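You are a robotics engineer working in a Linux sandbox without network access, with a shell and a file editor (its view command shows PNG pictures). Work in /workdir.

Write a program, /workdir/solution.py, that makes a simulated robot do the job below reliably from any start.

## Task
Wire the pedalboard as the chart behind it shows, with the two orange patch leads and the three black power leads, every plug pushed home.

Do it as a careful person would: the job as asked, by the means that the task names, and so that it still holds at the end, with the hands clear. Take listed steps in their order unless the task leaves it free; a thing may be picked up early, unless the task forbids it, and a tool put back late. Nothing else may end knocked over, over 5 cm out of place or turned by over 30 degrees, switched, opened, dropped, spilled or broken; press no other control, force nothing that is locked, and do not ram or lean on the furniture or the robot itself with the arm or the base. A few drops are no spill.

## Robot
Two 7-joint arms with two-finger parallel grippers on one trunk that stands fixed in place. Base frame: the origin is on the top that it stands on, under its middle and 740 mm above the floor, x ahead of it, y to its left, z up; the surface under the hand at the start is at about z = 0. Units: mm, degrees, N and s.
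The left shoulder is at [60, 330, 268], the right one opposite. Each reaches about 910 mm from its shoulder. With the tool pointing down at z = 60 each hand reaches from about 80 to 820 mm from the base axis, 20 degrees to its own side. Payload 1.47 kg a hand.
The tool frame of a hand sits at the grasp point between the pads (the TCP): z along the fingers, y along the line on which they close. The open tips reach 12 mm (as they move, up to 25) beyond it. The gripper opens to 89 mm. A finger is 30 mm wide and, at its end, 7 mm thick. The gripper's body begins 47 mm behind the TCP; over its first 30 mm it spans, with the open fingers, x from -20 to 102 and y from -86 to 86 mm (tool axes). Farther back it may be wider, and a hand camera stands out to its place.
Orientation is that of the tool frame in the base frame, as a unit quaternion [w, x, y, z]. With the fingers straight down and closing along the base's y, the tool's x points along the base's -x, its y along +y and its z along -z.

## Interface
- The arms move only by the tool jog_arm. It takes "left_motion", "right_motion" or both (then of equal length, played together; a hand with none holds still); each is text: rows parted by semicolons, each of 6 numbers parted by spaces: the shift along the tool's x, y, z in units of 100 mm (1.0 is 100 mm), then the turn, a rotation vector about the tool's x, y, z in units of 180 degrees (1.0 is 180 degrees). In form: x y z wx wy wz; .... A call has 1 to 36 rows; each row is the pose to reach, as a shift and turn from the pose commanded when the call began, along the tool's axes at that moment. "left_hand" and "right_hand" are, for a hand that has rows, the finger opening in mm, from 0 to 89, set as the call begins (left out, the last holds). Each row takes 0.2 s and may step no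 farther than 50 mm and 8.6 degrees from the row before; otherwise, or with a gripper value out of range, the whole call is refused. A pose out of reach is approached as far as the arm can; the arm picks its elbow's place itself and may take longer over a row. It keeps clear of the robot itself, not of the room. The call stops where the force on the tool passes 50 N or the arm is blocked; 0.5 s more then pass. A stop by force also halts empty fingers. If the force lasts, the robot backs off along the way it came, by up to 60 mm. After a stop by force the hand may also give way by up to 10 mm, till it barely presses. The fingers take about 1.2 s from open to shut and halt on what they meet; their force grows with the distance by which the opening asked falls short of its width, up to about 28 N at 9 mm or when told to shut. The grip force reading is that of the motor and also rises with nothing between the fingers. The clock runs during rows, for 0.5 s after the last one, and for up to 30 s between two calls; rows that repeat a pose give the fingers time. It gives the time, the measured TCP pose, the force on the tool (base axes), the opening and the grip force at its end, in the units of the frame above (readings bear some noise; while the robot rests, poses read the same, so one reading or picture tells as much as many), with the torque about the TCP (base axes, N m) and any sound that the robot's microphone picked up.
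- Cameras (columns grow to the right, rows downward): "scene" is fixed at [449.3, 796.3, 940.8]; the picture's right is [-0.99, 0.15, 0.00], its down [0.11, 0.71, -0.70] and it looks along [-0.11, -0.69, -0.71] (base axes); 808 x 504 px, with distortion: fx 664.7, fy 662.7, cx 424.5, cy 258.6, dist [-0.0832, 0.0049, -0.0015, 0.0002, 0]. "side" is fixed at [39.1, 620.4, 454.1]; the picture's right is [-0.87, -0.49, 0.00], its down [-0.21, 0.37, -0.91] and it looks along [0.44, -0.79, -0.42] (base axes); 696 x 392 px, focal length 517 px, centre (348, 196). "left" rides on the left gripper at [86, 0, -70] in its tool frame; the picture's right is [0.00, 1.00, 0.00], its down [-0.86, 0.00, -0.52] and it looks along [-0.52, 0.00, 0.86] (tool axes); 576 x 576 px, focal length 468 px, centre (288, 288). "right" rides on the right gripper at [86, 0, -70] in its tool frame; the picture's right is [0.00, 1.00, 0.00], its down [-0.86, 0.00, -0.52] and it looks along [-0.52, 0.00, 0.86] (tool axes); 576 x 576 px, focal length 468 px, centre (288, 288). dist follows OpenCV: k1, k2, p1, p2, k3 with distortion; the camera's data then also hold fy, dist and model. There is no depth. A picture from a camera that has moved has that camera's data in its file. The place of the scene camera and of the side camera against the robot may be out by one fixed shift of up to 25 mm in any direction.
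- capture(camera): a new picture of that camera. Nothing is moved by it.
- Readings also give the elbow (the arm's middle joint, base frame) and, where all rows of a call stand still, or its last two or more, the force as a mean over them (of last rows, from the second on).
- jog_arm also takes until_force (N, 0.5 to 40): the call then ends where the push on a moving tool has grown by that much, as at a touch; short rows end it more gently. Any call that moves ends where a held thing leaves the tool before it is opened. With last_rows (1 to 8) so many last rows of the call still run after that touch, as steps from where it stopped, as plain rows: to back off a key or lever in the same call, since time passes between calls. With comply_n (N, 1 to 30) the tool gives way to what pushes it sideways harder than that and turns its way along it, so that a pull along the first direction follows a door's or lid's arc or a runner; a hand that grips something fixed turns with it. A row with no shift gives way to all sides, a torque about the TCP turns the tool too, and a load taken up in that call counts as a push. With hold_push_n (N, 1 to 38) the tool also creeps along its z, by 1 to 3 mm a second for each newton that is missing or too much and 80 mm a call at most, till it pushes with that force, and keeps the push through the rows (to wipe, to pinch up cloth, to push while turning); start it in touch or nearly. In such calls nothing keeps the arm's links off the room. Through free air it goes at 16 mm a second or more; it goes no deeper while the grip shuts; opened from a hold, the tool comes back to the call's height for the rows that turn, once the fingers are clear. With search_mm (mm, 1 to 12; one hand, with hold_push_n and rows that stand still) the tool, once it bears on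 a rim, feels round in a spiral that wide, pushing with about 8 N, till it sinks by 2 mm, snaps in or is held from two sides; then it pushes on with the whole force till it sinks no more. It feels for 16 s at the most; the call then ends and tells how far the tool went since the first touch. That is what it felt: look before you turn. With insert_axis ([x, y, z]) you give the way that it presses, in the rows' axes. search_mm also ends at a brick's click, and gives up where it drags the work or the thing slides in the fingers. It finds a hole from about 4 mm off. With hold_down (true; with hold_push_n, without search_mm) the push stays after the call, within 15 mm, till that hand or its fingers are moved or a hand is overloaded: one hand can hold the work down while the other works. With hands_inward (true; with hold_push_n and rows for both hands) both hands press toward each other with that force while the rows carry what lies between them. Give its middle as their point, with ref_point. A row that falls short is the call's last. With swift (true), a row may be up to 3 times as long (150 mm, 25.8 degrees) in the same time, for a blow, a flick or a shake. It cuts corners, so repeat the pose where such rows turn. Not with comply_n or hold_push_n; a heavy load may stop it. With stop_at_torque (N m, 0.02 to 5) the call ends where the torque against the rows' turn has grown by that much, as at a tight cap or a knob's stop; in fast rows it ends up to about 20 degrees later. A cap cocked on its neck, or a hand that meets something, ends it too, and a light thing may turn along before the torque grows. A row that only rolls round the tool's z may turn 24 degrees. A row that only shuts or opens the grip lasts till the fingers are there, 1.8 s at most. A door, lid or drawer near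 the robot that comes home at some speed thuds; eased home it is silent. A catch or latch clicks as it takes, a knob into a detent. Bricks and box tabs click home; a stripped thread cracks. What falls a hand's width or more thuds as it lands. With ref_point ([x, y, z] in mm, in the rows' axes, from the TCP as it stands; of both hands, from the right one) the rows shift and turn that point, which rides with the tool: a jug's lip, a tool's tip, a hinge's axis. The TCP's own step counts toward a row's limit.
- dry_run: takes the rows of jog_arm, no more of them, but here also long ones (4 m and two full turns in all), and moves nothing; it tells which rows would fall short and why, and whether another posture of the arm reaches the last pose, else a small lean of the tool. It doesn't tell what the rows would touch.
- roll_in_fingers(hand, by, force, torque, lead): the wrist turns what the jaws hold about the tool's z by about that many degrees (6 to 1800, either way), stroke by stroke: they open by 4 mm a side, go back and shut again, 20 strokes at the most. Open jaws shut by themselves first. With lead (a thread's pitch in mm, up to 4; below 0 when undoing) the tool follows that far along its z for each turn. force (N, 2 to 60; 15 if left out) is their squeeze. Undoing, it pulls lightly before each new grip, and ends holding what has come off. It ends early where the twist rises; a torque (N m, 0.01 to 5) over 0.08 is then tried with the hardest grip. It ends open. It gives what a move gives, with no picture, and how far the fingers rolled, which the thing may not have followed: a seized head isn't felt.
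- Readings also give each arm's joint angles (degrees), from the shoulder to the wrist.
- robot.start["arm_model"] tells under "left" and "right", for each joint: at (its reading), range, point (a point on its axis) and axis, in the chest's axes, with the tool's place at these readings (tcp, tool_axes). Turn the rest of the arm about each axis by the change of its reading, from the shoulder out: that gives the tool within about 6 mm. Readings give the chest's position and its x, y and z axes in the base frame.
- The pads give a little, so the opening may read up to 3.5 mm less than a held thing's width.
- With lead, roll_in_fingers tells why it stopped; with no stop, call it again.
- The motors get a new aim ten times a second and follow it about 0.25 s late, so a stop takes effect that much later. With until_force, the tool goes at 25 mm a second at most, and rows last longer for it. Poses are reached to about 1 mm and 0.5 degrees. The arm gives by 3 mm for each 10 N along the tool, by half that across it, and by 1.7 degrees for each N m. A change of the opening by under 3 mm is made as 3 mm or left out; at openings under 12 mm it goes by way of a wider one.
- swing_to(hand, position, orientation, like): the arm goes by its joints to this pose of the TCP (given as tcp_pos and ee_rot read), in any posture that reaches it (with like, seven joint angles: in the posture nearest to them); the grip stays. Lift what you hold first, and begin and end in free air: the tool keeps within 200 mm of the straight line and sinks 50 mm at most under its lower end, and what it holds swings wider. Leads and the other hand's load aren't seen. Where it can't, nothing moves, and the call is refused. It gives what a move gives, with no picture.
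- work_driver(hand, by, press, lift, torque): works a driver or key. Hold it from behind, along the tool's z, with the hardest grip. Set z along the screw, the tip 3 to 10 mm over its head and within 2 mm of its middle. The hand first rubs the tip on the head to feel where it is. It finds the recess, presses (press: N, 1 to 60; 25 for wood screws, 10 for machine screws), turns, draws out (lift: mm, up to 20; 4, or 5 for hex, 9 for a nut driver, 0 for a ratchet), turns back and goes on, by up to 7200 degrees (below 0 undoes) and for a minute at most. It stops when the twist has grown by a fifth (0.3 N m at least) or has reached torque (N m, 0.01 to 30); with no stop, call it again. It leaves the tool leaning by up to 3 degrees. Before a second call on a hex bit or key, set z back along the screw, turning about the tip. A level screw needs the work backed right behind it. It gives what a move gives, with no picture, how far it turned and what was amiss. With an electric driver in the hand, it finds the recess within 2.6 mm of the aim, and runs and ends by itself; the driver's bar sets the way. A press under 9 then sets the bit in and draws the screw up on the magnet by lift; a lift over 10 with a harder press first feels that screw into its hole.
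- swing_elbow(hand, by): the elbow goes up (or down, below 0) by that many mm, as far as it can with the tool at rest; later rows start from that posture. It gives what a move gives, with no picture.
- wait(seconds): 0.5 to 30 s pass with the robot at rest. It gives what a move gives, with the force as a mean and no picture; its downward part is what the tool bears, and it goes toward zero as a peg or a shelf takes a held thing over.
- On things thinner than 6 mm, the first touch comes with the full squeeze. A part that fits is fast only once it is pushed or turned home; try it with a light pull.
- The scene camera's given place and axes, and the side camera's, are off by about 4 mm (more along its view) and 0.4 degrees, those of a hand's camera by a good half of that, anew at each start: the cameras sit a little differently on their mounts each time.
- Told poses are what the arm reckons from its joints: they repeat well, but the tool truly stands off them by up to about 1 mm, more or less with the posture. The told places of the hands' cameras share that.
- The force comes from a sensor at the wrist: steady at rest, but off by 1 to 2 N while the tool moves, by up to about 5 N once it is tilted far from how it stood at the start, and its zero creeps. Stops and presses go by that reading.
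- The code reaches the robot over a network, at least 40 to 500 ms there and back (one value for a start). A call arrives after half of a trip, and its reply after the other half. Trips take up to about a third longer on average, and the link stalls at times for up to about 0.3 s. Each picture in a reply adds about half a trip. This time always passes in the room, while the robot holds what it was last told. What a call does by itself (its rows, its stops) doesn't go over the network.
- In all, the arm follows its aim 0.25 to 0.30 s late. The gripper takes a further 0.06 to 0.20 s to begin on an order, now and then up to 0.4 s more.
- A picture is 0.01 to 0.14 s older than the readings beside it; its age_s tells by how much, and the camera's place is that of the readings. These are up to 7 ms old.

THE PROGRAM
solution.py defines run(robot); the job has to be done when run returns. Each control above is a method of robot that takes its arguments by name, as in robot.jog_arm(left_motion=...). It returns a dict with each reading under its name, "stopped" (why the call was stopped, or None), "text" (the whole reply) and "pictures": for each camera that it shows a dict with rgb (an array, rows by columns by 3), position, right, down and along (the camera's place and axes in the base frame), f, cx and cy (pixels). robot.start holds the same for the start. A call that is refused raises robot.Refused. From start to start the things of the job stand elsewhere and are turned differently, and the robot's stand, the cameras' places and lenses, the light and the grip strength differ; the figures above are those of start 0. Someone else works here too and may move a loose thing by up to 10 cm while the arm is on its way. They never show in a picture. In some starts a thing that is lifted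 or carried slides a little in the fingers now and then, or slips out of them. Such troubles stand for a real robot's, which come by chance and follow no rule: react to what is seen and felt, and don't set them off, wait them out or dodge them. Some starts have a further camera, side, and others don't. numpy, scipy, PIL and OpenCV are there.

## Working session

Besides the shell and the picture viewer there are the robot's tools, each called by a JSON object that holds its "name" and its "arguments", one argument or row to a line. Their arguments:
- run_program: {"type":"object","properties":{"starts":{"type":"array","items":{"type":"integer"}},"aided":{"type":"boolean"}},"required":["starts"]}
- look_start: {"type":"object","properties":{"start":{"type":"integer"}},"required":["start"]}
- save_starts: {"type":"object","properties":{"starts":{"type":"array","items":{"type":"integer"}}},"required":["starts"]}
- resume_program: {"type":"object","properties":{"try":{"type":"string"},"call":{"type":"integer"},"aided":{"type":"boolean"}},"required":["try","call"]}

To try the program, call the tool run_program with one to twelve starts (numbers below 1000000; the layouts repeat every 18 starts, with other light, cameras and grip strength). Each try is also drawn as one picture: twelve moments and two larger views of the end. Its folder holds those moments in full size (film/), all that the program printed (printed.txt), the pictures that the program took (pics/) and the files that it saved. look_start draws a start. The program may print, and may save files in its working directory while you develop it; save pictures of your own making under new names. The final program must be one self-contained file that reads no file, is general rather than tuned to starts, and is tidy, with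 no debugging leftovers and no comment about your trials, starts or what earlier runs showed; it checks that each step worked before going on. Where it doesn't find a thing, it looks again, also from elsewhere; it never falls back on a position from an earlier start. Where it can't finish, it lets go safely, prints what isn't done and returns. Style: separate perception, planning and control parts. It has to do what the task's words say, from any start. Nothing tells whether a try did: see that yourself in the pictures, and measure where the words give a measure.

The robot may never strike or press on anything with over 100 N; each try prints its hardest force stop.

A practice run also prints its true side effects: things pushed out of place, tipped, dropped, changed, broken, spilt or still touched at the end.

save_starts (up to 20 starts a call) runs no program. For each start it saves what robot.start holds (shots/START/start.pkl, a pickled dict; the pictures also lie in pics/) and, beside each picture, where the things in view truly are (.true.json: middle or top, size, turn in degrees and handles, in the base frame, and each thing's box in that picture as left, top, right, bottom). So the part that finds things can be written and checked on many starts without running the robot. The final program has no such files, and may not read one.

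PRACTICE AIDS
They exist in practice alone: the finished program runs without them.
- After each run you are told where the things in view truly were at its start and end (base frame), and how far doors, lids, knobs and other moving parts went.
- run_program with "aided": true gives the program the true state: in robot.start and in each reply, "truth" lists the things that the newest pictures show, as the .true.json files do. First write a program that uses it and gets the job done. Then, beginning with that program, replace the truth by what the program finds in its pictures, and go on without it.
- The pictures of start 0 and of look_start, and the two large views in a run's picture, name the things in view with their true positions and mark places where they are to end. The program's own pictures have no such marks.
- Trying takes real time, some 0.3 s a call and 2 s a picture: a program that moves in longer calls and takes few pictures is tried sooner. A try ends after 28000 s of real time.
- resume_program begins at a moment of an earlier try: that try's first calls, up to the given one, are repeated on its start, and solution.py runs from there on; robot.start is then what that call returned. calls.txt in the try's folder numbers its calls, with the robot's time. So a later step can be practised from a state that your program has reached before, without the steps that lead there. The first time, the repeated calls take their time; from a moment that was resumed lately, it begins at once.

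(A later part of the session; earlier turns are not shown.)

```bash
cd /workdir; cat src/a_base.py src/b_facts.py src/c_plan.py
```

```text
"""Wires a pedalboard with two patch leads and three power leads.

The plugs lie flat but go in from above. So each lead is lifted by one plug, which lets the other
plug hang point down; the free hand takes that one upright, the hands change roles, and with an
upright plug in each hand the lead is carried to the board and pushed home plug by plug.

Parts: facts about the things, geometry, perception, planning, control, and the job itself.
Units are mm, degrees and N; places are in the base frame unless said otherwise.
"""
import contextlib
import itertools
import math
from dataclasses import dataclass, replace

import cv2
import numpy as np
from scipy import ndimage
from scipy.optimize import least_squares
from scipy.spatial import KDTree
from scipy.spatial.transform import Rotation

# ======================================================================================
# Geometry
# ======================================================================================

UP = np.array([0.0, 0.0, 1.0])


def unit(v):
    v = np.asarray(v, float)
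    return v / np.linalg.norm(v, axis=-1, keepdims=True)


def heading(azimuth):
    """The level direction that lies so many degrees to the left of straight ahead."""
    return np.array([math.cos(math.radians(azimuth)), math.sin(math.radians(azimuth)), 0.0])


def azimuth_of(v):
    return math.degrees(math.atan2(v[1], v[0]))


def angle_between(a, b):
    return math.degrees(math.acos(np.clip(unit(a) @ unit(b), -1, 1)))


def turn(axis, degrees):
    return Rotation.from_rotvec(unit(axis) * math.radians(degrees)).as_matrix()


def turn_onto(a, b):
    """The least turn that takes direction a to direction b."""
    return Rotation.align_vectors([unit(b)], [unit(a)])[0].as_matrix()


@dataclass
class Pose:
    p: np.ndarray
    R: np.ndarray

    def out(self, local):
        return np.asarray(local, float) @ self.R.T + self.p

    def into(self, point):
        return (np.asarray(point, float) - self.p) @ self.R

    def shifted(self, by):
        return Pose(self.p + by, self.R)

    def turned(self, pivot, axis, degrees):
        R = turn(axis, degrees)
        return Pose(pivot + R @ (self.p - pivot), R @ self.R)

    def towards(self, other, share):
        spin = Rotation.from_matrix(other.R @ self.R.T).as_rotvec()
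        return Pose(self.p + share * (other.p - self.p), Rotation.from_rotvec(share * spin).as_matrix() @ self.R)

    def gap(self, other):
        """How far another pose is away: (mm, degrees)."""
        return (float(np.linalg.norm(other.p - self.p)),
                math.degrees(Rotation.from_matrix(other.R @ self.R.T).magnitude()))

    @staticmethod
    def placing(local, point, R):
        """The pose of orientation R that has its own point `local` at `point`."""
        return Pose(np.asarray(point, float) - R @ np.asarray(local, float), R)


def leaning(azimuth, lean):
    """Tool axes with the fingers down and leaning towards an azimuth, the camera on the side behind."""
    h = heading(azimuth)
    s, c = math.sin(math.radians(lean)), math.cos(math.radians(lean))
    z, x = h * s - UP * c, -h * c - UP * s
    return np.column_stack([x, np.cross(z, x), z])


CAMERA_IN_TOOL = np.array([86.0, 0.0, -70.0])


def viewpoint(target, azimuth, lean, distance, off_axis=20.0):
    """A tool pose whose camera has the target in view, so many degrees off the line of the fingers."""
    R = leaning(azimuth, lean)
    sight = R @ (-math.sin(math.radians(off_axis)), 0, math.cos(math.radians(off_axis)))
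    return Pose.placing(CAMERA_IN_TOOL, np.asarray(target, float) - distance * sight, R)

# ======================================================================================
# Facts about the things
# ======================================================================================

@dataclass(frozen=True)
class Kind:
    """A kind of lead. From its point a plug has a pin, a body and a strain relief."""
    name: str
    pin: float
    pin_radius: float
    body: float
    radius: float
    bevel: float
    relief: float
    cord: float

    @property
    def length(self):
        return self.pin + self.body + self.relief


PATCH = Kind("orange patch", pin=28.5, pin_radius=3.1, body=38.0, radius=7.0, bevel=1.3, relief=9.5, cord=255.0)
POWER = Kind("black power", pin=9.5, pin_radius=2.75, body=29.0, radius=6.0, bevel=0.6, relief=9.5, cord=330.0)

# The board's frame lies in the middle jack of the middle pedal: x towards the chart, y to the left.
JACKS = {
    "TUNER IN": (0, -138, 0), "TUNER 9V": (0, -108, 0), "TUNER OUT": (0, -78, 0),
    "FUZZ IN": (0, -30, 0), "FUZZ 12V": (0, 0, 0), "FUZZ OUT": (0, 30, 0),
    "ECHO IN": (0, 78, 0), "ECHO 18V": (0, 108, 0), "ECHO OUT": (0, 138, 0),
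    "supply 18V": (69, -45, 10), "supply 12V": (69, 0, 10), "supply 9V": (69, 45, 10),
}


@dataclass(frozen=True)
class Link:
    """A connection of the chart: each hand's jack, and the hand that plugs in first."""
    kind: Kind
    left: str
    right: str
    first: str

    def jack(self, side):
        return self.left if side == "left" else self.right


# In this order no tall plug ever stands on the side that a hand leans in from.
CHART = [
    Link(PATCH, left="FUZZ IN", right="TUNER OUT", first="right"),
    Link(POWER, left="FUZZ 12V", right="supply 12V", first="right"),
    Link(PATCH, left="ECHO IN", right="FUZZ OUT", first="right"),
    Link(POWER, left="supply 9V", right="TUNER 9V", first="left"),
    Link(POWER, left="ECHO 18V", right="supply 18V", first="right"),
]

JACK_POINTS = np.array(list(JACKS.values()), float)
JACK_HEIGHT = 64.3
BOARD_BOXES = [((-118, -162, -65), (110, 162, -50)), ((-102, -153, -65), (14, 153, 0)),
               ((36, -76, -65), (92, 76, 10)), ((-96, -140, -65), (-33, 140, 17))]

# ======================================================================================
# Planning: the arms, the room, and ways through it
# ======================================================================================

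def hand_spheres(opening):
    """Spheres (x, y, z, radius) that cover a gripper, in its tool frame; the fingers come first."""
    half, reach = opening / 2, 25 - 13 * (opening / 89) ** 2
    spheres = []
    for side in (-1, 1):
        spheres += [(x, side * (half + 3.5), reach - z, 4.5) for x in (-12, 0, 12) for z in (4, 14, 24, 35)]
        spheres += [(0, side * (half + 6.5), reach - z, 7) for z in (13, 23, 33)]
    for side in (-1, 1):
        spheres += [(0, side * (half + 11), reach - 50, 15), (0, side * (38 + 0.36 * opening), -48, 17)]
        spheres += [(2, side * 22, z, r) for z, r in ((-72, 32), (-100, 34), (-130, 36))]
        spheres += [(0, side * 44, -165, 14)]
    spheres += [(88, 0, -83, 22), (62, 0, -103, 10), (44, 0, -116, 10), (-42, 0, -101, 27)]
    return np.array(spheres, float)


FINGER_SPHERES = 30


class Arm:
    """Kinematics and bulk of one arm. Postures come as arrays of shape (n, 7)."""

    def __init__(self, start, side):
        model = start["arm_model"][side]
        chest = Pose(np.array(start["chest position"], float), np.array(start["chest axes"], float).T)
        self.zero = np.array(model["at"], float)
        self.low, self.high = (np.array(model["range"], float) + (3, -3)).T
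        self.points = chest.out(model["point"])
        self.axes = unit(np.array(model["axis"]) @ chest.R.T)
        self.tool = Pose(chest.out(model["tcp"]),
                         Rotation.from_matrix(chest.R @ np.array(model["tool_axes"]).T).as_matrix())
        self.cross = np.array([np.cross(np.eye(3), axis) for axis in self.axes])
        self.link_of, self.centres, self.radii = self._link_spheres()

    def _link_spheres(self):
        mirror = np.sign(self.axes[0][2])
        upper, fore = mirror * self.axes[2], mirror * self.axes[4]
        out2, out4, out6 = (-mirror * self.axes[k] for k in (1, 3, 5))
        shoulder, elbow, wrist, flange = self.points[[0, 3, 4, 6]]
        root = wrist - 342.5 * fore
        chains = [
            (0, 48, [shoulder - 230 * UP, shoulder - 110 * UP]),
            (1, 47, [shoulder - 70 * UP, shoulder]),
            (2, 43, [shoulder - 85 * out2, shoulder - 80 * out2 + 110 * upper, shoulder + 130 * upper]),
            (3, 46, [shoulder + 165 * upper, shoulder + 230 * upper, elbow]),
            (4, 42, [elbow + 45 * out4, elbow + 92 * out4, root + 85 * out4 + 90 * fore, root + 100 * fore]),
            (5, 42, [root + 140 * fore, root + 200 * fore]),
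            (5, 35, [root + 225 * fore + 45 * out6, wrist + 72 * out6 - 70 * fore, wrist + 65 * out6]),
            (6, 41, [wrist + 25 * out6, wrist, flange - 97 * self.tool.R[:, 2], flange]),
        ]
        spheres = []
        for link, radius, corners in chains:
            spheres.append((link, corners[0], radius))
            for a, b in zip(corners, corners[1:]):
                count = math.ceil(np.linalg.norm(b - a) / 40)
                spheres += [(link, a + (b - a) * (k + 1) / count, radius) for k in range(count)]
        return tuple(np.array(column) for column in zip(*spheres))

    def _links(self, q):
        angles = np.radians(q - self.zero)[:, :, None, None]
        steps = np.eye(3) + np.sin(angles) * self.cross + (1 - np.cos(angles)) * (self.cross @ self.cross)
        R, t = [np.broadcast_to(np.eye(3), (len(q), 3, 3))], [np.zeros((len(q), 3))]
        for k in range(7):
            R.append(R[-1] @ steps[:, k])
            t.append(t[-1] + (R[-2] - R[-1]) @ self.points[k])
        return np.stack(R, 1), np.stack(t, 1)

    def tools(self, q):
        R, t = self._links(q)
        return R[:, 7] @ self.tool.p + t[:, 7], R[:, 7] @ self.tool.R

    def pose(self, q):
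        p, R = self.tools(np.array([q], float))
        return Pose(p[0], R[0])

    def spheres(self, q, opening):
        """Centres (n, m, 3) and radii (m) of the links' spheres, followed by the hand's."""
        R, t = self._links(q)
        links = np.einsum("nmij,mj->nmi", R[:, self.link_of], self.centres) + t[:, self.link_of]
        hand = hand_spheres(opening)
        centres = np.einsum("nij,mj->nmi", R[:, 7], self.tool.out(hand[:, :3])) + t[:, 7, None]
        return np.concatenate([links, centres], 1), np.concatenate([self.radii, hand[:, 3]])

    def _jacobian(self, q):
        """The tool's positions and axes, and its motion (n, 7, 6) per radian of each joint."""
        R, t = self._links(q)
        p = R[:, 7] @ self.tool.p + t[:, 7]
        axes = np.einsum("nkij,kj->nki", R[:, :7], self.axes)
        points = np.einsum("nkij,kj->nki", R[:, :7], self.points) + t[:, :7]
        return p, R[:, 7] @ self.tool.R, np.concatenate([np.cross(axes, p[:, None] - points) / 300, axes], 2)

    def _step(self, q, goal, damping):
        """The least joint motion towards a pose, and the miss before it in mm."""
        p, R, J = self._jacobian(q)
        spin = Rotation.from_matrix(goal.R @ R.transpose(0, 2, 1)).as_rotvec()
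        miss = np.concatenate([(goal.p - p) / 300, spin], 1)
        dq = J @ np.linalg.solve(J.transpose(0, 2, 1) @ J + damping * np.eye(6), miss[..., None])
        return np.degrees(dq[..., 0]), 300 * np.linalg.norm(miss, axis=1)

    def solve(self, goal, seeds):
        """Distinct postures that reach a pose, searched from the seed postures."""
        q = np.array(seeds, float)
        for count in range(36):
            dq, miss = self._step(q, goal, 0.02 if count < 15 else 1e-4)
            q += dq * np.minimum(1, 25 / (np.abs(dq).max(1, keepdims=True) + 1e-9))
            q[:, [0, 2, 4, 6]] = (q[:, [0, 2, 4, 6]] + 180) % 360 - 180
            q[:, [1, 3, 5]] = np.clip(q, self.low, self.high)[:, [1, 3, 5]]
        q = q[(miss < 0.3) & self.within_limits(q)]
        return q[np.sort(np.unique(np.round(q / 8), axis=0, return_index=True)[1])]

    def follow(self, q, poses):
        """The postures (steps, n, 7) that straight jogs through the poses lead to, and which ones get there."""
        track, good = [np.array(q, float)], np.ones(len(q), bool)
        for a, b in zip(poses, poses[1:]):
            distance, angle = a.gap(b)
            count = max(1, math.ceil(distance / 20), math.ceil(angle / 5))
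            for k in range(count):
                q, goal = track[-1], a.towards(b, (k + 1) / count)
                for _ in range(2):
                    dq, miss = self._step(q, goal, 1e-4)
                    q = q + np.clip(dq, -25, 25)
                good &= (miss < 5) & self.within_limits(q) & (np.abs(q - track[-1]).max(1) < 18)
                track.append(q)
        return np.array(track), good

    def self_motion(self, q, way, step, count):
        """Postures, a step apart, that the arm passes as it swings its elbow one way with the tool at rest."""
        goal, chain, last = self.pose(q), [], None
        for _ in range(count):
            idle = np.linalg.svd(self._jacobian(q[None])[2][0])[0][:, 6]
            idle = idle * (way if last is None else np.sign(idle @ last))
            q, last = q + step * idle / np.abs(idle).max(), idle
            for _ in range(3):
                q = q + self._step(q[None], goal, 1e-4)[0][0]
            if not self.within_limits(q):
                break
            chain.append(q)
        return np.array(chain)

    def within_limits(self, q):
        return ((q >= self.low) & (q <= self.high)).all(-1)


def box_distance(points, low, high):
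    beyond = np.maximum(np.subtract(low, points), np.subtract(points, high))
    return np.linalg.norm(np.maximum(beyond, 0), axis=-1) + np.minimum(beyond.max(-1), 0)


def rod_distance(points, a, b):
    a, b = np.asarray(a, float), np.asarray(b, float)
    share = np.clip((points - a) @ (b - a) / ((b - a) @ (b - a)), 0, 1)
    return np.linalg.norm(points - a - share[..., None] * (b - a), axis=-1)


def sphere_gap(a, a_radii, b, b_radii):
    """The least gap between two sets of spheres, for each posture."""
    squares = (a * a).sum(-1)[:, :, None] + (b * b).sum(-1)[:, None] - 2 * a @ b.transpose(0, 2, 1)
    return (np.sqrt(np.maximum(squares, 0)) - a_radii[:, None] - b_radii).min((1, 2))


class Room:
    """What the arms have to keep clear of."""

    def __init__(self, wall_y, board=None):
        self.wall_y = wall_y
        self.board = board
        self.standing = {}
        self.hanging = None

    def fixed_distance(self, points):
        """From the wall, the chart and the robot's own mast."""
        distance = points[..., 1] - self.wall_y
        distance = np.minimum(distance, rod_distance(points, (-5, 0, 90), (-190, 0, 790)) - 25)
        distance = np.minimum(distance, box_distance(points, (-90, -48, 0), (80, 48, 118)))
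        if self.board is not None:
            local = self.board.into(points)
            distance = np.minimum(distance, 125 + 0.3 * np.clip(points[..., 2], 0, 450) - local[..., 0])
        return distance

    def work_distance(self, points):
        """From the table, the board and the plugs that stand in it."""
        distance = points[..., 2]
        if self.board is not None:
            local = self.board.into(points)
            for low, high in BOARD_BOXES:
                distance = np.minimum(distance, box_distance(local, low, high))
            for jack, kind in self.standing.items():
                foot = np.array(JACKS[jack])
                distance = np.minimum(distance, rod_distance(local, foot, foot + UP * kind.body) - kind.radius)
        return distance

    def cord_distance(self, points):
        """From where cords may be: the loops over the board, and a lead that hangs from a hand."""
        distance = np.full(points.shape[:-1], np.inf)
        if self.standing:
            distance = box_distance(self.board.into(points), (-130, -170, -65), (130, 170, 100))
        if self.hanging is not None:
            distance = np.minimum(distance, rod_distance(points, *self.hanging) - 25)
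        return distance


SIDES = ("left", "right")
OTHER = {"left": "right", "right": "left"}


class Trouble(Exception):
    """A step could not be done or did not work."""


class NoWay(Trouble):
    """No free way was found, so nothing has moved."""


class Planner:
    """Finds postures and ways for one arm at a time.

    `state` gives each arm's (posture, opening); of an arm that it leaves out only the column counts.
    """

    EASY = np.array([10, -15, 15, 125, 0, 65, 0], float)
    EASY_WEIGHT = np.array([0.06, 0.12, 0.06, 0.03, 0.10, 0.05, 0.0])
    TRAVEL_WEIGHT = np.array([1, 1.2, 1, 1, 0.6, 0.6, 0.3])

    def __init__(self, arms, room):
        self.arms, self.room = arms, room
        self.caution = 0.0
        self.refused = []
        self.random = np.random.default_rng(0)
        self.seeds = self.random.uniform([-100, -55, -100, 70, -80, 10, -175], [100, 45, 100, 165, 80, 120, 175], (60, 7))

    def clearance(self, side, q, state, fine=False):
        """The room to spare, beyond the margins, at each posture. Fine work lets the fingers touch things."""
        arm = self.arms[side]
        centres, radii = arm.spheres(q, state[side][1])
        links = len(arm.radii)
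        link_of = np.concatenate([arm.link_of, np.full(len(radii) - links, 7)])
        moving = link_of > 1
        coarse = np.ones(len(radii), bool)
        coarse[links:links + FINGER_SPHERES] = False
        coarse[links:links + FINGER_SPHERES:4] = True
        spare = (self.room.fixed_distance(centres[:, moving]) - radii[moving]).min(1) - 8 - self.caution / 2

        near = link_of > 4
        if fine:
            near[links:links + FINGER_SPHERES] = False
            spare = np.minimum(spare, 4 * (self.room.work_distance(centres[:, near]) - radii[near]).min(1) - 8)
        else:
            spare = np.minimum(spare, (self.room.work_distance(centres[:, near]) - radii[near]).min(1) - 15)
            spare = np.minimum(spare, (self.room.cord_distance(centres[:, near]) - radii[near]).min(1))

        inner, outer = link_of <= 2, (link_of >= 5) & coarse
        own = sphere_gap(centres[:, inner], radii[inner], centres[:, outer], radii[outer])
        spare = np.minimum(spare, own - (12 if fine else 19) - self.caution)
        other = self.arms[OTHER[side]]
        other_q, other_opening = state.get(OTHER[side], (other.zero, 0))
        others, other_radii = other.spheres(np.atleast_2d(other_q), other_opening)
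        mine, its = moving & coarse, coarse if OTHER[side] in state else ~moving
        return np.minimum(spare, sphere_gap(centres[:, mine], radii[mine], others[:, its], other_radii[its]) - 15 - self.caution)

    def unrefused(self, q):
        """Which postures lie away from those that the robot has refused to go to."""
        return (np.abs(q[:, None] - np.reshape(self.refused, (-1, 7))).max(2) > 5).all(1)

    def merit(self, side, q, poses, state, fine):
        """How well jogs through the poses would go from each posture; minus infinity where they fail."""
        arm = self.arms[side]
        track, good = arm.follow(q, poses)
        merit = np.full(len(q), -np.inf)
        track = track[:, good]
        if good.any():
            spare = self.clearance(side, track.reshape(-1, 7), state, fine).reshape(track.shape[:2])
            slack = np.minimum(track - arm.low, arm.high - track).min((0, 2))
            unease = np.abs(track - self.EASY).max(0) @ self.EASY_WEIGHT
            allowed = spare.min(0) >= np.minimum(0, spare[0] - 1)
            merit[good] = np.where(allowed, np.minimum(spare[1:].min(0) if len(spare) > 1 else spare[0], 30)
                                   + 1.5 * np.minimum(slack, 15) - unease, -np.inf)
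        return merit

    def postures(self, side, poses, state, fine=False, wrist=0):
        """(merit, posture) for the first pose, best first, from which jogs lead on through the rest.

        `wrist` is the sign that the last joint must have, or 0 for either.
        """
        now = state[side][0]
        q = self.arms[side].solve(poses[0], np.vstack([now, self.seeds]))
        q = q[q[:, 6] * wrist >= 0]
        if len(q):
            q = q[self.clearance(side, q, state) >= 0]
        if not len(q):
            return []
        merit = self.merit(side, q, poses, state, fine) - 0.06 * np.abs(q - now) @ self.TRAVEL_WEIGHT
        return [(merit[k], q[k]) for k in np.argsort(-merit) if np.isfinite(merit[k])]

    def _swings(self, side, poses, state, fine, beside):
        """(merit, postures) of the elbow swings after which jogs through the poses work, best first."""
        arm, now = self.arms[side], state[side][0]
        least = min(0, self.clearance(side, now[None], state, fine)[0] - 1)
        chains = [[now]]
        for way in (1, -1):
            chain = arm.self_motion(now, way, step=8, count=16)
            if len(chain):
                free = np.append((self.clearance(side, chain, state, fine) >= least) & self.unrefused(chain), False)
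                chains += [[now, *chain[:k + 1]] for k in range(int(np.argmin(free)))]
        merit = self.merit(side, np.array([chain[-1] for chain in chains]), poses, {side: state[side], **beside}, fine)
        merit -= [9 + len(chain) if len(chain) > 1 else 0 for chain in chains]
        return [(merit[k], chains[k]) for k in np.argsort(-merit) if np.isfinite(merit[k])]

    def elbow_swings(self, paths, state, fine):
        """For one arm or both, the postures that lead with the tool at rest to the best one for
        jogs through its poses; or None if there is none."""
        if len(paths) == 1:
            (side, poses), = paths.items()
            swings = self._swings(side, poses, state, fine, {OTHER[side]: state[OTHER[side]]})
            return {side: swings[0][1][:0:-3][::-1]} if swings else None
        count = max(math.ceil(max(a.gap(b)[0] / 18, a.gap(b)[1] / 4.5)) for poses in paths.values()
                    for a, b in zip(poses, poses[1:])) + 1
        options = {}
        for side, poses in paths.items():
            steps = [poses[0]] + [a.towards(b, (k + 1) / count) for a, b in zip(poses, poses[1:]) for k in range(count)]
            swings = self._swings(side, poses, state, fine, {})[:14]
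            if not swings:
                return None
            tracks = self.arms[side].follow(np.array([chain[-1] for _, chain in swings]), steps)[0]
            options[side] = [(merit, chain, tracks[:, k]) for k, (merit, chain) in enumerate(swings)]
        pairs = sorted(itertools.product(options["left"], options["right"]), key=lambda pair: -pair[0][0] - pair[1][0])
        for (_, left_chain, left_track), (_, right_chain, right_track) in pairs[:40]:
            beside = {"left": state["left"], "right": (right_track, state["right"][1])}
            spare = self.clearance("left", left_track, beside, fine)
            if spare.min() >= min(0, spare[0] - 1):
                return {"left": left_chain[:0:-3][::-1], "right": right_chain[:0:-3][::-1]}
        return None

    def route(self, side, choices, state, fine, wrist, keep):
        """(index, postures on the way) for the best of several lists of poses, the earlier preferred; or None."""
        ranked = []
        for index, poses in enumerate(choices):
            ranked += [(merit - 4 * index, index, q) for merit, q in self.postures(side, poses, state, fine, wrist)[:2]]
            if len(ranked) >= 4 and max(option[0] for option in ranked) > 30 - 4 * index:
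                break
        for _, index, q in sorted(ranked, key=lambda option: -option[0])[:6]:
            way = self.way(side, q, state, keep)
            if way is not None:
                return index, way
        return None

    def way(self, side, goal, state, keep=None):
        """Postures that lead to a goal by straight moves of the joints, or None.

        `keep(positions, axes)` tells which tool poses are allowed on the way.
        """
        arm, now = self.arms[side], state[side][0]
        lack = min(0, self.clearance(side, now[None], state)[0])

        def line(a, b):
            count = max(1, math.ceil((np.abs(b - a) * self.TRAVEL_WEIGHT).max() / 2.5))
            q = a + np.linspace(0, 1, count + 1)[1:, None] * (b - a)
            least = np.minimum(0, lack - 2 + 0.25 * np.abs(q - now).max(1)) if lack else 0
            free = (self.clearance(side, q, state) >= least) & self.unrefused(q)
            if keep is not None:
                free &= keep(*arm.tools(q))
            return q[:int(np.argmin(np.append(free, False)))], free.all()

        middle, roll = (now + goal) / 2, np.arange(7) == 6
        detours = [[], [np.where(roll, now, goal)], [np.where(roll, goal, now)],
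                   [np.where(roll, now, middle), np.where(roll, goal, middle)]]
        paths = ([now, *detour, goal] for detour in detours)
        path = next((path for path in paths if all(line(a, b)[1] for a, b in zip(path, path[1:]))), None)
        path = path or self._grow_trees(arm, now, goal, line)
        if path is None:
            return None
        short = [now]
        while len(path) > 1:
            k = next(k for k in range(len(path) - 1, 0, -1) if k == 1 or line(path[0], path[k])[1])
            pieces = math.ceil((np.abs(path[k] - path[0]) * self.TRAVEL_WEIGHT).max() / 45)
            short += [path[0] + (path[k] - path[0]) * (n + 1) / pieces for n in range(pieces)]
            path = path[k:]
        return short[1:]

    def _grow_trees(self, arm, start, goal, line):
        """Grows a random tree of postures from each end until the two meet."""
        trees = [([start], [None]), ([goal], [None])]

        def reach(tree, target):
            nodes, parents = tree
            k = int(np.argmin(np.linalg.norm((np.array(nodes) - target) * self.TRAVEL_WEIGHT, axis=1)))
            free, whole = line(nodes[k], target)
            if len(free) < 3 and not whole:
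                return None, False
            nodes.append(target if whole else free[-2])
            parents.append(k)
            return nodes[-1], whole

        def branch(tree):
            k, path = len(tree[0]) - 1, []
            while k is not None:
                path.append(tree[0][k])
                k = tree[1][k]
            return path

        for count in range(250):
            middle = start + self.random.uniform(-0.1, 1.1) * (goal - start)
            target = np.clip(middle + self.random.normal(0, 10 + 0.2 * count, 7), arm.low, arm.high)
            node, _ = reach(trees[count % 2], target)
            if node is not None and reach(trees[1 - count % 2], node)[1]:
                return branch(trees[0])[::-1] + branch(trees[1])[1:]
        return None
```

```bash
cd /workdir; cat src/cc_poses.py src/d_control.py; cat dev.py
```

```text
# ======================================================================================
# Planning: how the hands hold and carry the plugs
# ======================================================================================

FACING = {"left": -90.0, "right": 90.0}
HALF_TURN = np.diag([-1.0, -1.0, 1.0])
GRASP_POINT = np.array([-6.0, 0.0, 13.5])
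GRASP_LEAN = 28.0
GRASP_BEHIND = {PATCH: 32.0, POWER: 26.5}
PAD_CORNERS = np.array([(16.0, 0.0, 25.0), (-16.0, 0.0, 25.0)])
CORD_BEND = 28.0
TABLE_OPENING = 27.0
# Where plugs are to hang: within easy reach of both hands, high above the cords on the board.
HAND_OVER = np.array([250.0, 0.0, 250.0])


@dataclass
class Hold:
    """A plug in a hand, in the tool's frame. Only an upright hold can plug it in."""
    plug: Plug
    upright: bool

    def sits_well(self):
        """Whether the plug sits between the pads nearly enough as it should to be pushed home."""
        slide = (self.plug.front - GRASP_POINT) @ self.plug.axis - GRASP_BEHIND[self.plug.kind]
        return -4.5 < slide < 6 and angle_between(leaning(0, GRASP_LEAN) @ self.plug.axis, -UP) < 9

    def axes(self, side, lean, turned=0.0):
        """Tool axes that lean towards the other hand, with the cord leaving on that side."""
        R = leaning(FACING[side] + turned, lean)
        return R if self.plug.axis[0] > 0 else R @ HALF_TURN

    def carrying(self, side, place, lean, turned=0.0):
        """The tool pose that has the middle of the plug's body at a place."""
        return Pose.placing(self.plug.at(self.plug.kind.body / 2), place, self.axes(side, lean, turned))

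    def standing(self, side, point):
        """The tool pose that has the plug point down with its point at a place."""
        R = leaning(FACING[side], GRASP_LEAN)
        return Pose.placing(self.plug.point, point, turn_onto(R @ self.plug.axis, -UP) @ R)

    def hang_place(self, pose):
        """Where the middle of the body of the lead's other plug will hang."""
        plug = self.plug.carried_by(pose)
        kind, bend = plug.kind, math.radians(angle_between(plug.axis, UP)) / 2
        out = 2 * CORD_BEND * math.sin(bend) * heading(azimuth_of(-plug.axis))
        drop = kind.cord - plug.down_cord + kind.relief + kind.body / 2 - 2 * CORD_BEND * (1 - math.cos(bend))
        return plug.rear + out - drop * UP

    def dangling(self, side, place, lean, turned=0.0):
        """The tool pose that lets the lead's other plug hang at a place."""
        R = self.axes(side, lean, turned)
        return Pose(place - self.hang_place(Pose(np.zeros(3), R)), R)


def table_grasp(plug, lean, camera_at_point):
    """The tool pose that pinches a lying plug's body, or a place on a cord.

    The fingers lean towards the plug's point and reach down to what it lies on.
    """
    R = leaning(azimuth_of(plug.axis), lean) @ (HALF_TURN if camera_at_point else np.eye(3))
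    lowest = PAD_CORNERS[np.argmin(PAD_CORNERS @ R[2])] * (min(1, abs(lean) / 25), 1, 1)
    pose = Pose.placing(lowest, plug.rear if plug.down_cord else plug.at(plug.kind.body / 2), R)
    pose.p[2] = plug.front[2] - plug.kind.radius + 0.5 - (PAD_CORNERS @ R[2]).min()
    return pose


def upright_grasp(plug, azimuth):
    """The tool pose that takes a hanging or standing plug, and the direction in which it comes in."""
    tilt = turn_onto(-UP, plug.axis)
    pose = Pose.placing(GRASP_POINT, plug.at(GRASP_BEHIND[plug.kind]), tilt @ leaning(azimuth, GRASP_LEAN))
    return pose, tilt @ heading(azimuth)


def hindrance(axis, azimuth):
    """How much a hanging plug's point leans too far towards a hand that faces an azimuth; its cord is then in the way."""
    return max(0, -axis @ heading(azimuth) - 0.16)


def bends_well(plug, plugs, side):
    """Whether a lead that this hand lifts by this plug will have its loop lean towards the robot.

    A cord keeps the bend that it lay in; lifted by its other plug, it leans over the supply's jacks.
    """
    partner = plug.front + 36 * np.sign(FACING[side]) * np.cross(UP, plug.axis)
    return any(np.linalg.norm(other.front - partner) < 12 and angle_between(other.axis, plug.axis) < 15 for other in plugs)


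def grasp_options(planner, plug, side, posture):
    """(merit, lean and camera side, descent) for the ways in which a hand can take a lying plug, the best first."""
    options = []
    leans = (0, -8, 8) if plug.down_cord else (0, 15, 30, -18, 42)
    for rank, way in enumerate(itertools.product(leans, (False, True))):
        grasp = table_grasp(plug, *way)
        for descent in ([grasp.shifted(height * UP), grasp] for height in (70, 190)):
            found = planner.postures(side, descent, {side: (posture, TABLE_OPENING)}, fine=True)
            if found:
                options.append((found[0][0] - 2.5 * rank, way, descent))
                break
        if options and options[-1][0] > 15:
            break
    return sorted(options, key=lambda option: -option[0])


def rank_grasps(planner, plugs, side, posture):
    """(plug, its grasp options) for the lying plugs that a hand can take, the best first."""
    ranked = []
    for plug in sorted(plugs, key=lambda plug: -plug.score):
        options = grasp_options(planner, plug, side, posture) if len(ranked) < 6 else []
        if options:
            ranked.append((min(options[0][0], 15) + 100 * plug.score + 28 * bends_well(plug, plugs, side), plug, options))
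    return [entry[1:] for entry in sorted(ranked, key=lambda entry: -entry[0])]


def rest_poses(side):
    """Poses in which a hand is out of the other's way."""
    stands = (((280, 300, 340), 1), ((280, 300, 340), 1.4), ((240, 250, 340), 1.7), ((220, 200, 340), 2))
    return [Pose((x, 0, z) - out * heading(FACING[side]), leaning(FACING[side] * share, 5)) for (x, out, z), share in stands]


def slide_starts(jack, standing):
    """Offsets on the board from which a plug may slide up to a jack, the best first.

    Coming in low from outside pushes the loops of other cords aside, not down under the plug.
    """
    x, y, _ = JACKS[jack]
    outward = np.sign(y)
    blocked = any(JACKS[other][0] == x and 0 < outward * (JACKS[other][1] - y) < 90 for other in standing)
    outside = np.array([0, 0 if blocked else 55 * outward, 0])
    return [outside, outside + (-12, 0, 0), np.array([14.0, 0, 0])]

# ======================================================================================
# Control: the robot's calls
# ======================================================================================

class Refusal(Trouble):
    """The robot refused a call."""


class Rig:
    """The robot with its latest readings. Moves go through the planner and raise Trouble if they fail."""

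    def __init__(self, robot):
        self.robot = robot
        self.readings = robot.start
        self.arms = {side: Arm(robot.start, side) for side in SIDES}
        centres, radii = self.arms["right"].spheres(self.posture("right")[None], self.opening("right"))
        self.room = Room(wall_y=(centres[0, :, 1] - radii).min() + 8)
        self.planner = Planner(self.arms, self.room)
        self.mounts = {side: np.zeros(6) for side in SIDES}
        self.popped = False

    def pose(self, side):
        w, x, y, z = self.readings[side + "_ee_rot"]
        return Pose(np.array(self.readings[side + "_tcp_pos"], float), Rotation.from_quat([x, y, z, w]).as_matrix())

    def posture(self, side):
        return np.array(self.readings[side + "_joint angles"], float)

    def opening(self, side):
        return float(self.readings[side + "_opening"])

    def force(self, side):
        return np.array(self.readings[side + "_ft_force"], float)

    def heard(self, sound):
        return sound in str(self.readings.get("heard"))

    def state(self):
        return {side: (self.posture(side), self.opening(side)) for side in SIDES}

    def _call(self, name, **arguments):
        try:
            self.readings = getattr(self.robot, name)(**arguments)
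        except self.robot.Refused as refusal:
            raise Refusal(f"{name} was refused: {refusal}") from refusal
        self.popped |= self.heard("pop")
        return self.readings["stopped"]

    def look(self, side):
        picture = self.robot.capture(camera=side)["pictures"][side]
        return View.of(picture, side).corrected(self.mounts[side])

    def wait(self, seconds):
        self._call("wait", seconds=seconds)

    def grip(self, side, opening):
        """Sets the fingers and returns the opening that they reach."""
        self._call("jog_arm", **{side + "_motion": "0 0 0 0 0 0", side + "_hand": float(opening)})
        return self.opening(side)

    def jog(self, goals, step=30.0, **options):
        """Straight moves of one hand or both, unchecked. Returns why the robot stopped, if it did."""
        gaps = [self.pose(side).gap(goal) for side, goal in goals.items()]
        count = max(max(math.ceil(distance / step), math.ceil(angle / 6)) for distance, angle in gaps)
        count = min(36, max(1, count))
        for side, goal in goals.items():
            now = self.pose(side)
            whole = np.concatenate([now.into(goal.p) / 100, Rotation.from_matrix(now.R.T @ goal.R).as_rotvec() / math.pi])
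            options[side + "_motion"] = "; ".join(" ".join(f"{value:.5f}" for value in whole * (k + 1) / count)
                                                  for k in range(count))
        return self._call("jog_arm", **options)

    def swing(self, side, postures):
        """Moves an arm by its joints through the postures, in smaller steps where the robot refuses a whole one."""
        for q in postures:
            pose = self.arms[side].pose(q)
            x, y, z, w = Rotation.from_matrix(pose.R).as_quat().tolist()
            try:
                stopped = self._call("swing_to", hand=side, position=pose.p.tolist(), orientation=[w, x, y, z], like=q.tolist())
            except Refusal:
                if np.abs(q - self.posture(side)).max() < 15:
                    self.planner.refused.append(q)
                    raise
                self.swing(side, [(q + self.posture(side)) / 2, q])
            else:
                if stopped:
                    raise Trouble(stopped)

    def _with_growing_caution(self, move):
        """Makes a planned move, planning it anew, and with wider margins, whenever the robot refuses it."""
        try:
            for self.planner.caution in (0, 3, 10, 22, 36):
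                with contextlib.suppress(Refusal):
                    return move()
        finally:
            self.planner.caution, self.planner.refused = 0, []
        raise NoWay("the robot refuses the move")

    def travel(self, side, choices, fine=False, wrist=0, keep=None):
        """Takes a hand round all obstacles to the start of the best of several lists of poses.

        The rest of that list can then be jogged through. Returns the index of the list.
        """
        def move():
            found = self.planner.route(side, choices, self.state(), fine, wrist, keep)
            if found is None:
                raise NoWay(f"the {side} hand has no free way to {np.round(choices[0][0].p)}")
            self.swing(side, found[1])
            return found[0]

        return self._with_growing_caution(move)

    def glide(self, choices, fine=True, **options):
        """Checked straight moves along the first of the choices that keeps clear; returns its index.

        A choice gives a list of poses for one hand, or lists of equal length for both.
        """
        def set_elbows():
            for index, paths in enumerate(choices):
                whole = {side: [self.pose(side), *poses] for side, poses in paths.items()}
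                swings = self.planner.elbow_swings(whole, self.state(), fine)
                if swings is not None:
                    for side, postures in swings.items():
                        self.swing(side, postures)
                    return index
            raise NoWay(f"no straight move to {[np.round(poses[-1].p).tolist() for poses in choices[0].values()]} keeps clear")

        chosen = self._with_growing_caution(set_elbows)
        for poses in zip(*choices[chosen].values()):
            stopped = self.jog(dict(zip(choices[chosen], poses)), **options)
            if stopped:
                raise Trouble(stopped)
        return chosen

    def push(self, side, axis, force, search=None):
        """Pushes along a tool-frame axis, feeling for a hole first if asked to. Returns whether something snapped."""
        def press(rows, newtons, **options):
            self._call("jog_arm", **{side + "_motion": "; ".join(["0 0 0 0 0 0"] * rows)}, hold_push_n=newtons,
                       insert_axis=np.asarray(axis).tolist(), **options)
            return self.heard("snap")

        if search:
            return press(3, force, search_mm=search)
        return any([press(15, force), press(8, 2)])

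    def settle(self, side, goal):
        """Takes out what a move has fallen short by."""
        for _ in range(2):
            distance, angle = self.pose(side).gap(goal)
            if distance < 0.45 and angle < 0.4:
                break
            self.jog({side: goal})

import sys,pickle,time,traceback; sys.path.insert(0,'/workdir')
from main import *
import main
np.set_printoptions(precision=1,suppress=True,linewidth=200)
def things(r):
    t=r.get('truth'); t=t['things'] if isinstance(t,dict) else t
    return t or []
class Dev(Job):
    saved=None
    def look(self,side):
        v=super().look(side); self.saved=self.saved or []
        self.saved.append((cv2.imencode('.png',v.rgb.astype(np.uint8))[1],v.camera.p,v.camera.R,v.focal,v.centre,v.side,self.rig.readings['clock'],sys._getframe(1).f_code.co_name,
                           {s:(self.rig.pose(s).p,self.rig.pose(s).R,self.rig.opening(s),(self.holds[s].plug.front,self.holds[s].plug.axis) if s in self.holds else None) for s in SIDES}))
        return v
    def audit(self,label,only=None):
        if 'truth' not in self.rig.readings and 'truth' not in self.rig.robot.start: return
        T=[t for t in things(self.rig.robot.capture(camera='scene')) if 'plug' in t['name']]
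        for s,h in self.holds.items():
            pose=self.rig.pose(s); k=h.plug.kind; c=h.plug.at(k.length/2-k.pin)
            if not T or only not in (None,s): continue
            t=min(T,key=lambda t:np.linalg.norm(pose.into(t['centre'])-c))
            self.say(f"  [{label}] {s} in-hand error {pose.into(t['centre'])-c} tilt {t['tilt']} vs {angle_between(h.plug.carried_by(pose).axis,-UP):.0f} opening {self.rig.opening(s)}")
    def shut_on(self,side,plug):
        ok=super().shut_on(side,plug); self.say(f'  shut {ok} score {plug.score:.2f} tilt {angle_between(plug.axis,-UP):.0f} opening {self.rig.opening(side)}'); return ok
    def __init__(self,robot):
        super().__init__(robot); rig=self.rig; call=rig._call; rig.n=0; self.calls=[]
        def logged(name,**k):
            self.calls.append((name,k,rig.readings['clock'],rig.state()))
            try: r=call(name,**k)
            except Trouble as e:
                self.say(f"    REFUSED {str(e)[:160]} {k.get('hand')} {rig.posture(k['hand']) if 'hand' in k else ''} -> {np.array(k.get('like',0))} at {np.array(k.get('position',0))}"); raise
            rig.n+=1; heard=rig.readings.get('heard')
            if 'insert_axis' not in k and (r or heard): self.say(f"    {sys._getframe(2).f_code.co_name}/{sys._getframe(3).f_code.co_name}: {str(r)[:90]} heard {heard}")
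            return r
        rig._call=logged
    def examine(self,side):
        ok=super().examine(side); p=self.holds[side].plug
        self.say(f"  examine {side} {ok} slide {(p.front-GRASP_POINT)@p.axis-GRASP_BEHIND[p.kind]:.1f} tilt {math.degrees(math.atan2(p.axis[0],p.axis[2]))-GRASP_LEAN:.1f}"); return ok
    def twirl(self,side,angles):
        a=self.rig.pose(side); super().twirl(side,angles); self.say(f'  twirl wanted {angles[0]} did {a.gap(self.rig.pose(side))[1]:.0f}')
    def hang(self,side):
        super().hang(side)
        if not self.holds[side].upright: self.audit('hung')
    def slide_up(self,*a,**k):
        super().slide_up(*a,**k); self.audit('over',a[0])
    def plug_in(self,side,jack):
        rig=self.rig; push=rig.push
        def p(*a):
            r=push(*a); self.say(f"  push {a[2:]} {r} F {rig.force(side)} miss {self.holds[side].plug.carried_by(rig.pose(side)).front-self.jack_place(jack)} {str(rig.readings['stopped'])[30:70]}"); return r
        rig.push=p
        try: super().plug_in(side,jack); (len(self.holds) or 'truth' not in rig.robot.start or leads(self,'done'))
        finally: del rig.push
def run(robot,cls=Dev):
    job=cls(robot)
    hp=main.hanging_plug
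    def hanging(views,kind,near,reach):
        p=hp(views,kind,near,reach); job.say(f'  hanging off {p.at(kind.body/2)-near} tilt {angle_between(p.axis,-UP):.0f} score {p.score:.2f}'); return p
    main.hanging_plug=hanging
    lp=main.lying_plugs; rp=main.refine_plug
    def lying(view,kind,room):
        P=lp(view,kind,room); job.say('  lying '+' '.join(f'{p.front[0]:.0f},{p.front[1]:.0f}:{p.score:.2f}' for p in P)); return P
    main.lying_plugs=lying
    def refine(views,plug,*a):
        p=rp(views,plug,*a)
        if sys._getframe(1).f_code.co_name=='pick_plug': job.say(f'  close {p.front} moved {np.linalg.norm(p.front-plug.front):.1f} score {p.score:.2f} way {sys._getframe(1).f_locals["way"]}')
        return p
    main.refine_plug=refine
    try: job.run()
    except Exception: traceback.print_exc(limit=-3,file=sys.stdout)
    finally:
        print('standing',len(job.room.standing)); print('_'*2600); pickle.dump(job.saved,open('views.pkl','wb')); pickle.dump(job.calls,open('calls.pkl','wb'))
def load(f):
    out=[]
    for im,p,R,fo,c,s,t,why,hands in pickle.load(open(f,'rb')):
        v=View(cv2.imdecode(im,1).astype(np.float32),Pose(p,R),fo,c,s); v.t,v.why,v.hands=t,why,hands; out.append(v)
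    return out
def resumed(robot,start,board,wall,standing=(),cls=Dev):
    s=pickle.load(open(f'/workdir/shots/{start%18}/start.pkl','rb'))
    class F: start=s
    job=cls(F); job.rig.robot=robot; job.rig.readings=robot.start; job.room.board=board_frame(*board); job.room.wall_y=wall
    for link in CHART:
        for j in (link.left,link.right):
            if j in standing: job.room.standing[j]=link.kind
    return job
def sheet(V,name,cols=3,gamma=0.7):
    ims=[(255*(v.rgb/255)**gamma).astype(np.uint8)[:,:,::-1].copy() for v in V]
    for im,v in zip(ims,V):
        if hasattr(v,'t'): cv2.putText(im,f'{v.t:.0f} {v.side} {v.why}',(4,18),0,0.6,(0,255,255),2)
    while len(ims)%cols: ims.append(ims[0]*0)
    cv2.imwrite(name,np.vstack([np.hstack(ims[k:k+cols]) for k in range(0,len(ims),cols)]))
def nominal(kind):
    ax=leaning(0,GRASP_LEAN).T@-UP
    return Hold(Plug(kind,GRASP_POINT+GRASP_BEHIND[kind]*ax,ax),True)
def leads(job,label):
    T=things(job.rig.robot.capture(camera='scene')); job.say(f"  [{label}] "+str([(t['name'][:1],job.room.board.into(t['centre']).round().tolist()) for t in T if 'lead' in t['name'] and t['centre'][2]>40]))
def restore(robot,run,t,standing=(),cls=Dev):
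    """A job as it stood in an earlier run just after time t (holds from the last view before t)."""
    V=load(f'/workdir/runs/{run}/views.pkl'); start=int(run.split('start')[1])
    first=min(v.t for v in V if v.why=='pick_plug'); S=[v for v in V if v.t<first and v.why=='look_from'][:6]
    job=resumed(robot,start,(0,0,0,0),-486,standing,cls)
    job.room.board,job.rig.mounts,_=calibrate(S,find_board(S))
    for s,(p,R,op,h) in [v for v in V if v.t<=t][-1].hands.items():
        if h is not None and robot.start[s+'_opening']<15: job.holds[s]=Hold(Plug(PATCH if op>12.8 else POWER,*h),True)
    return job
```

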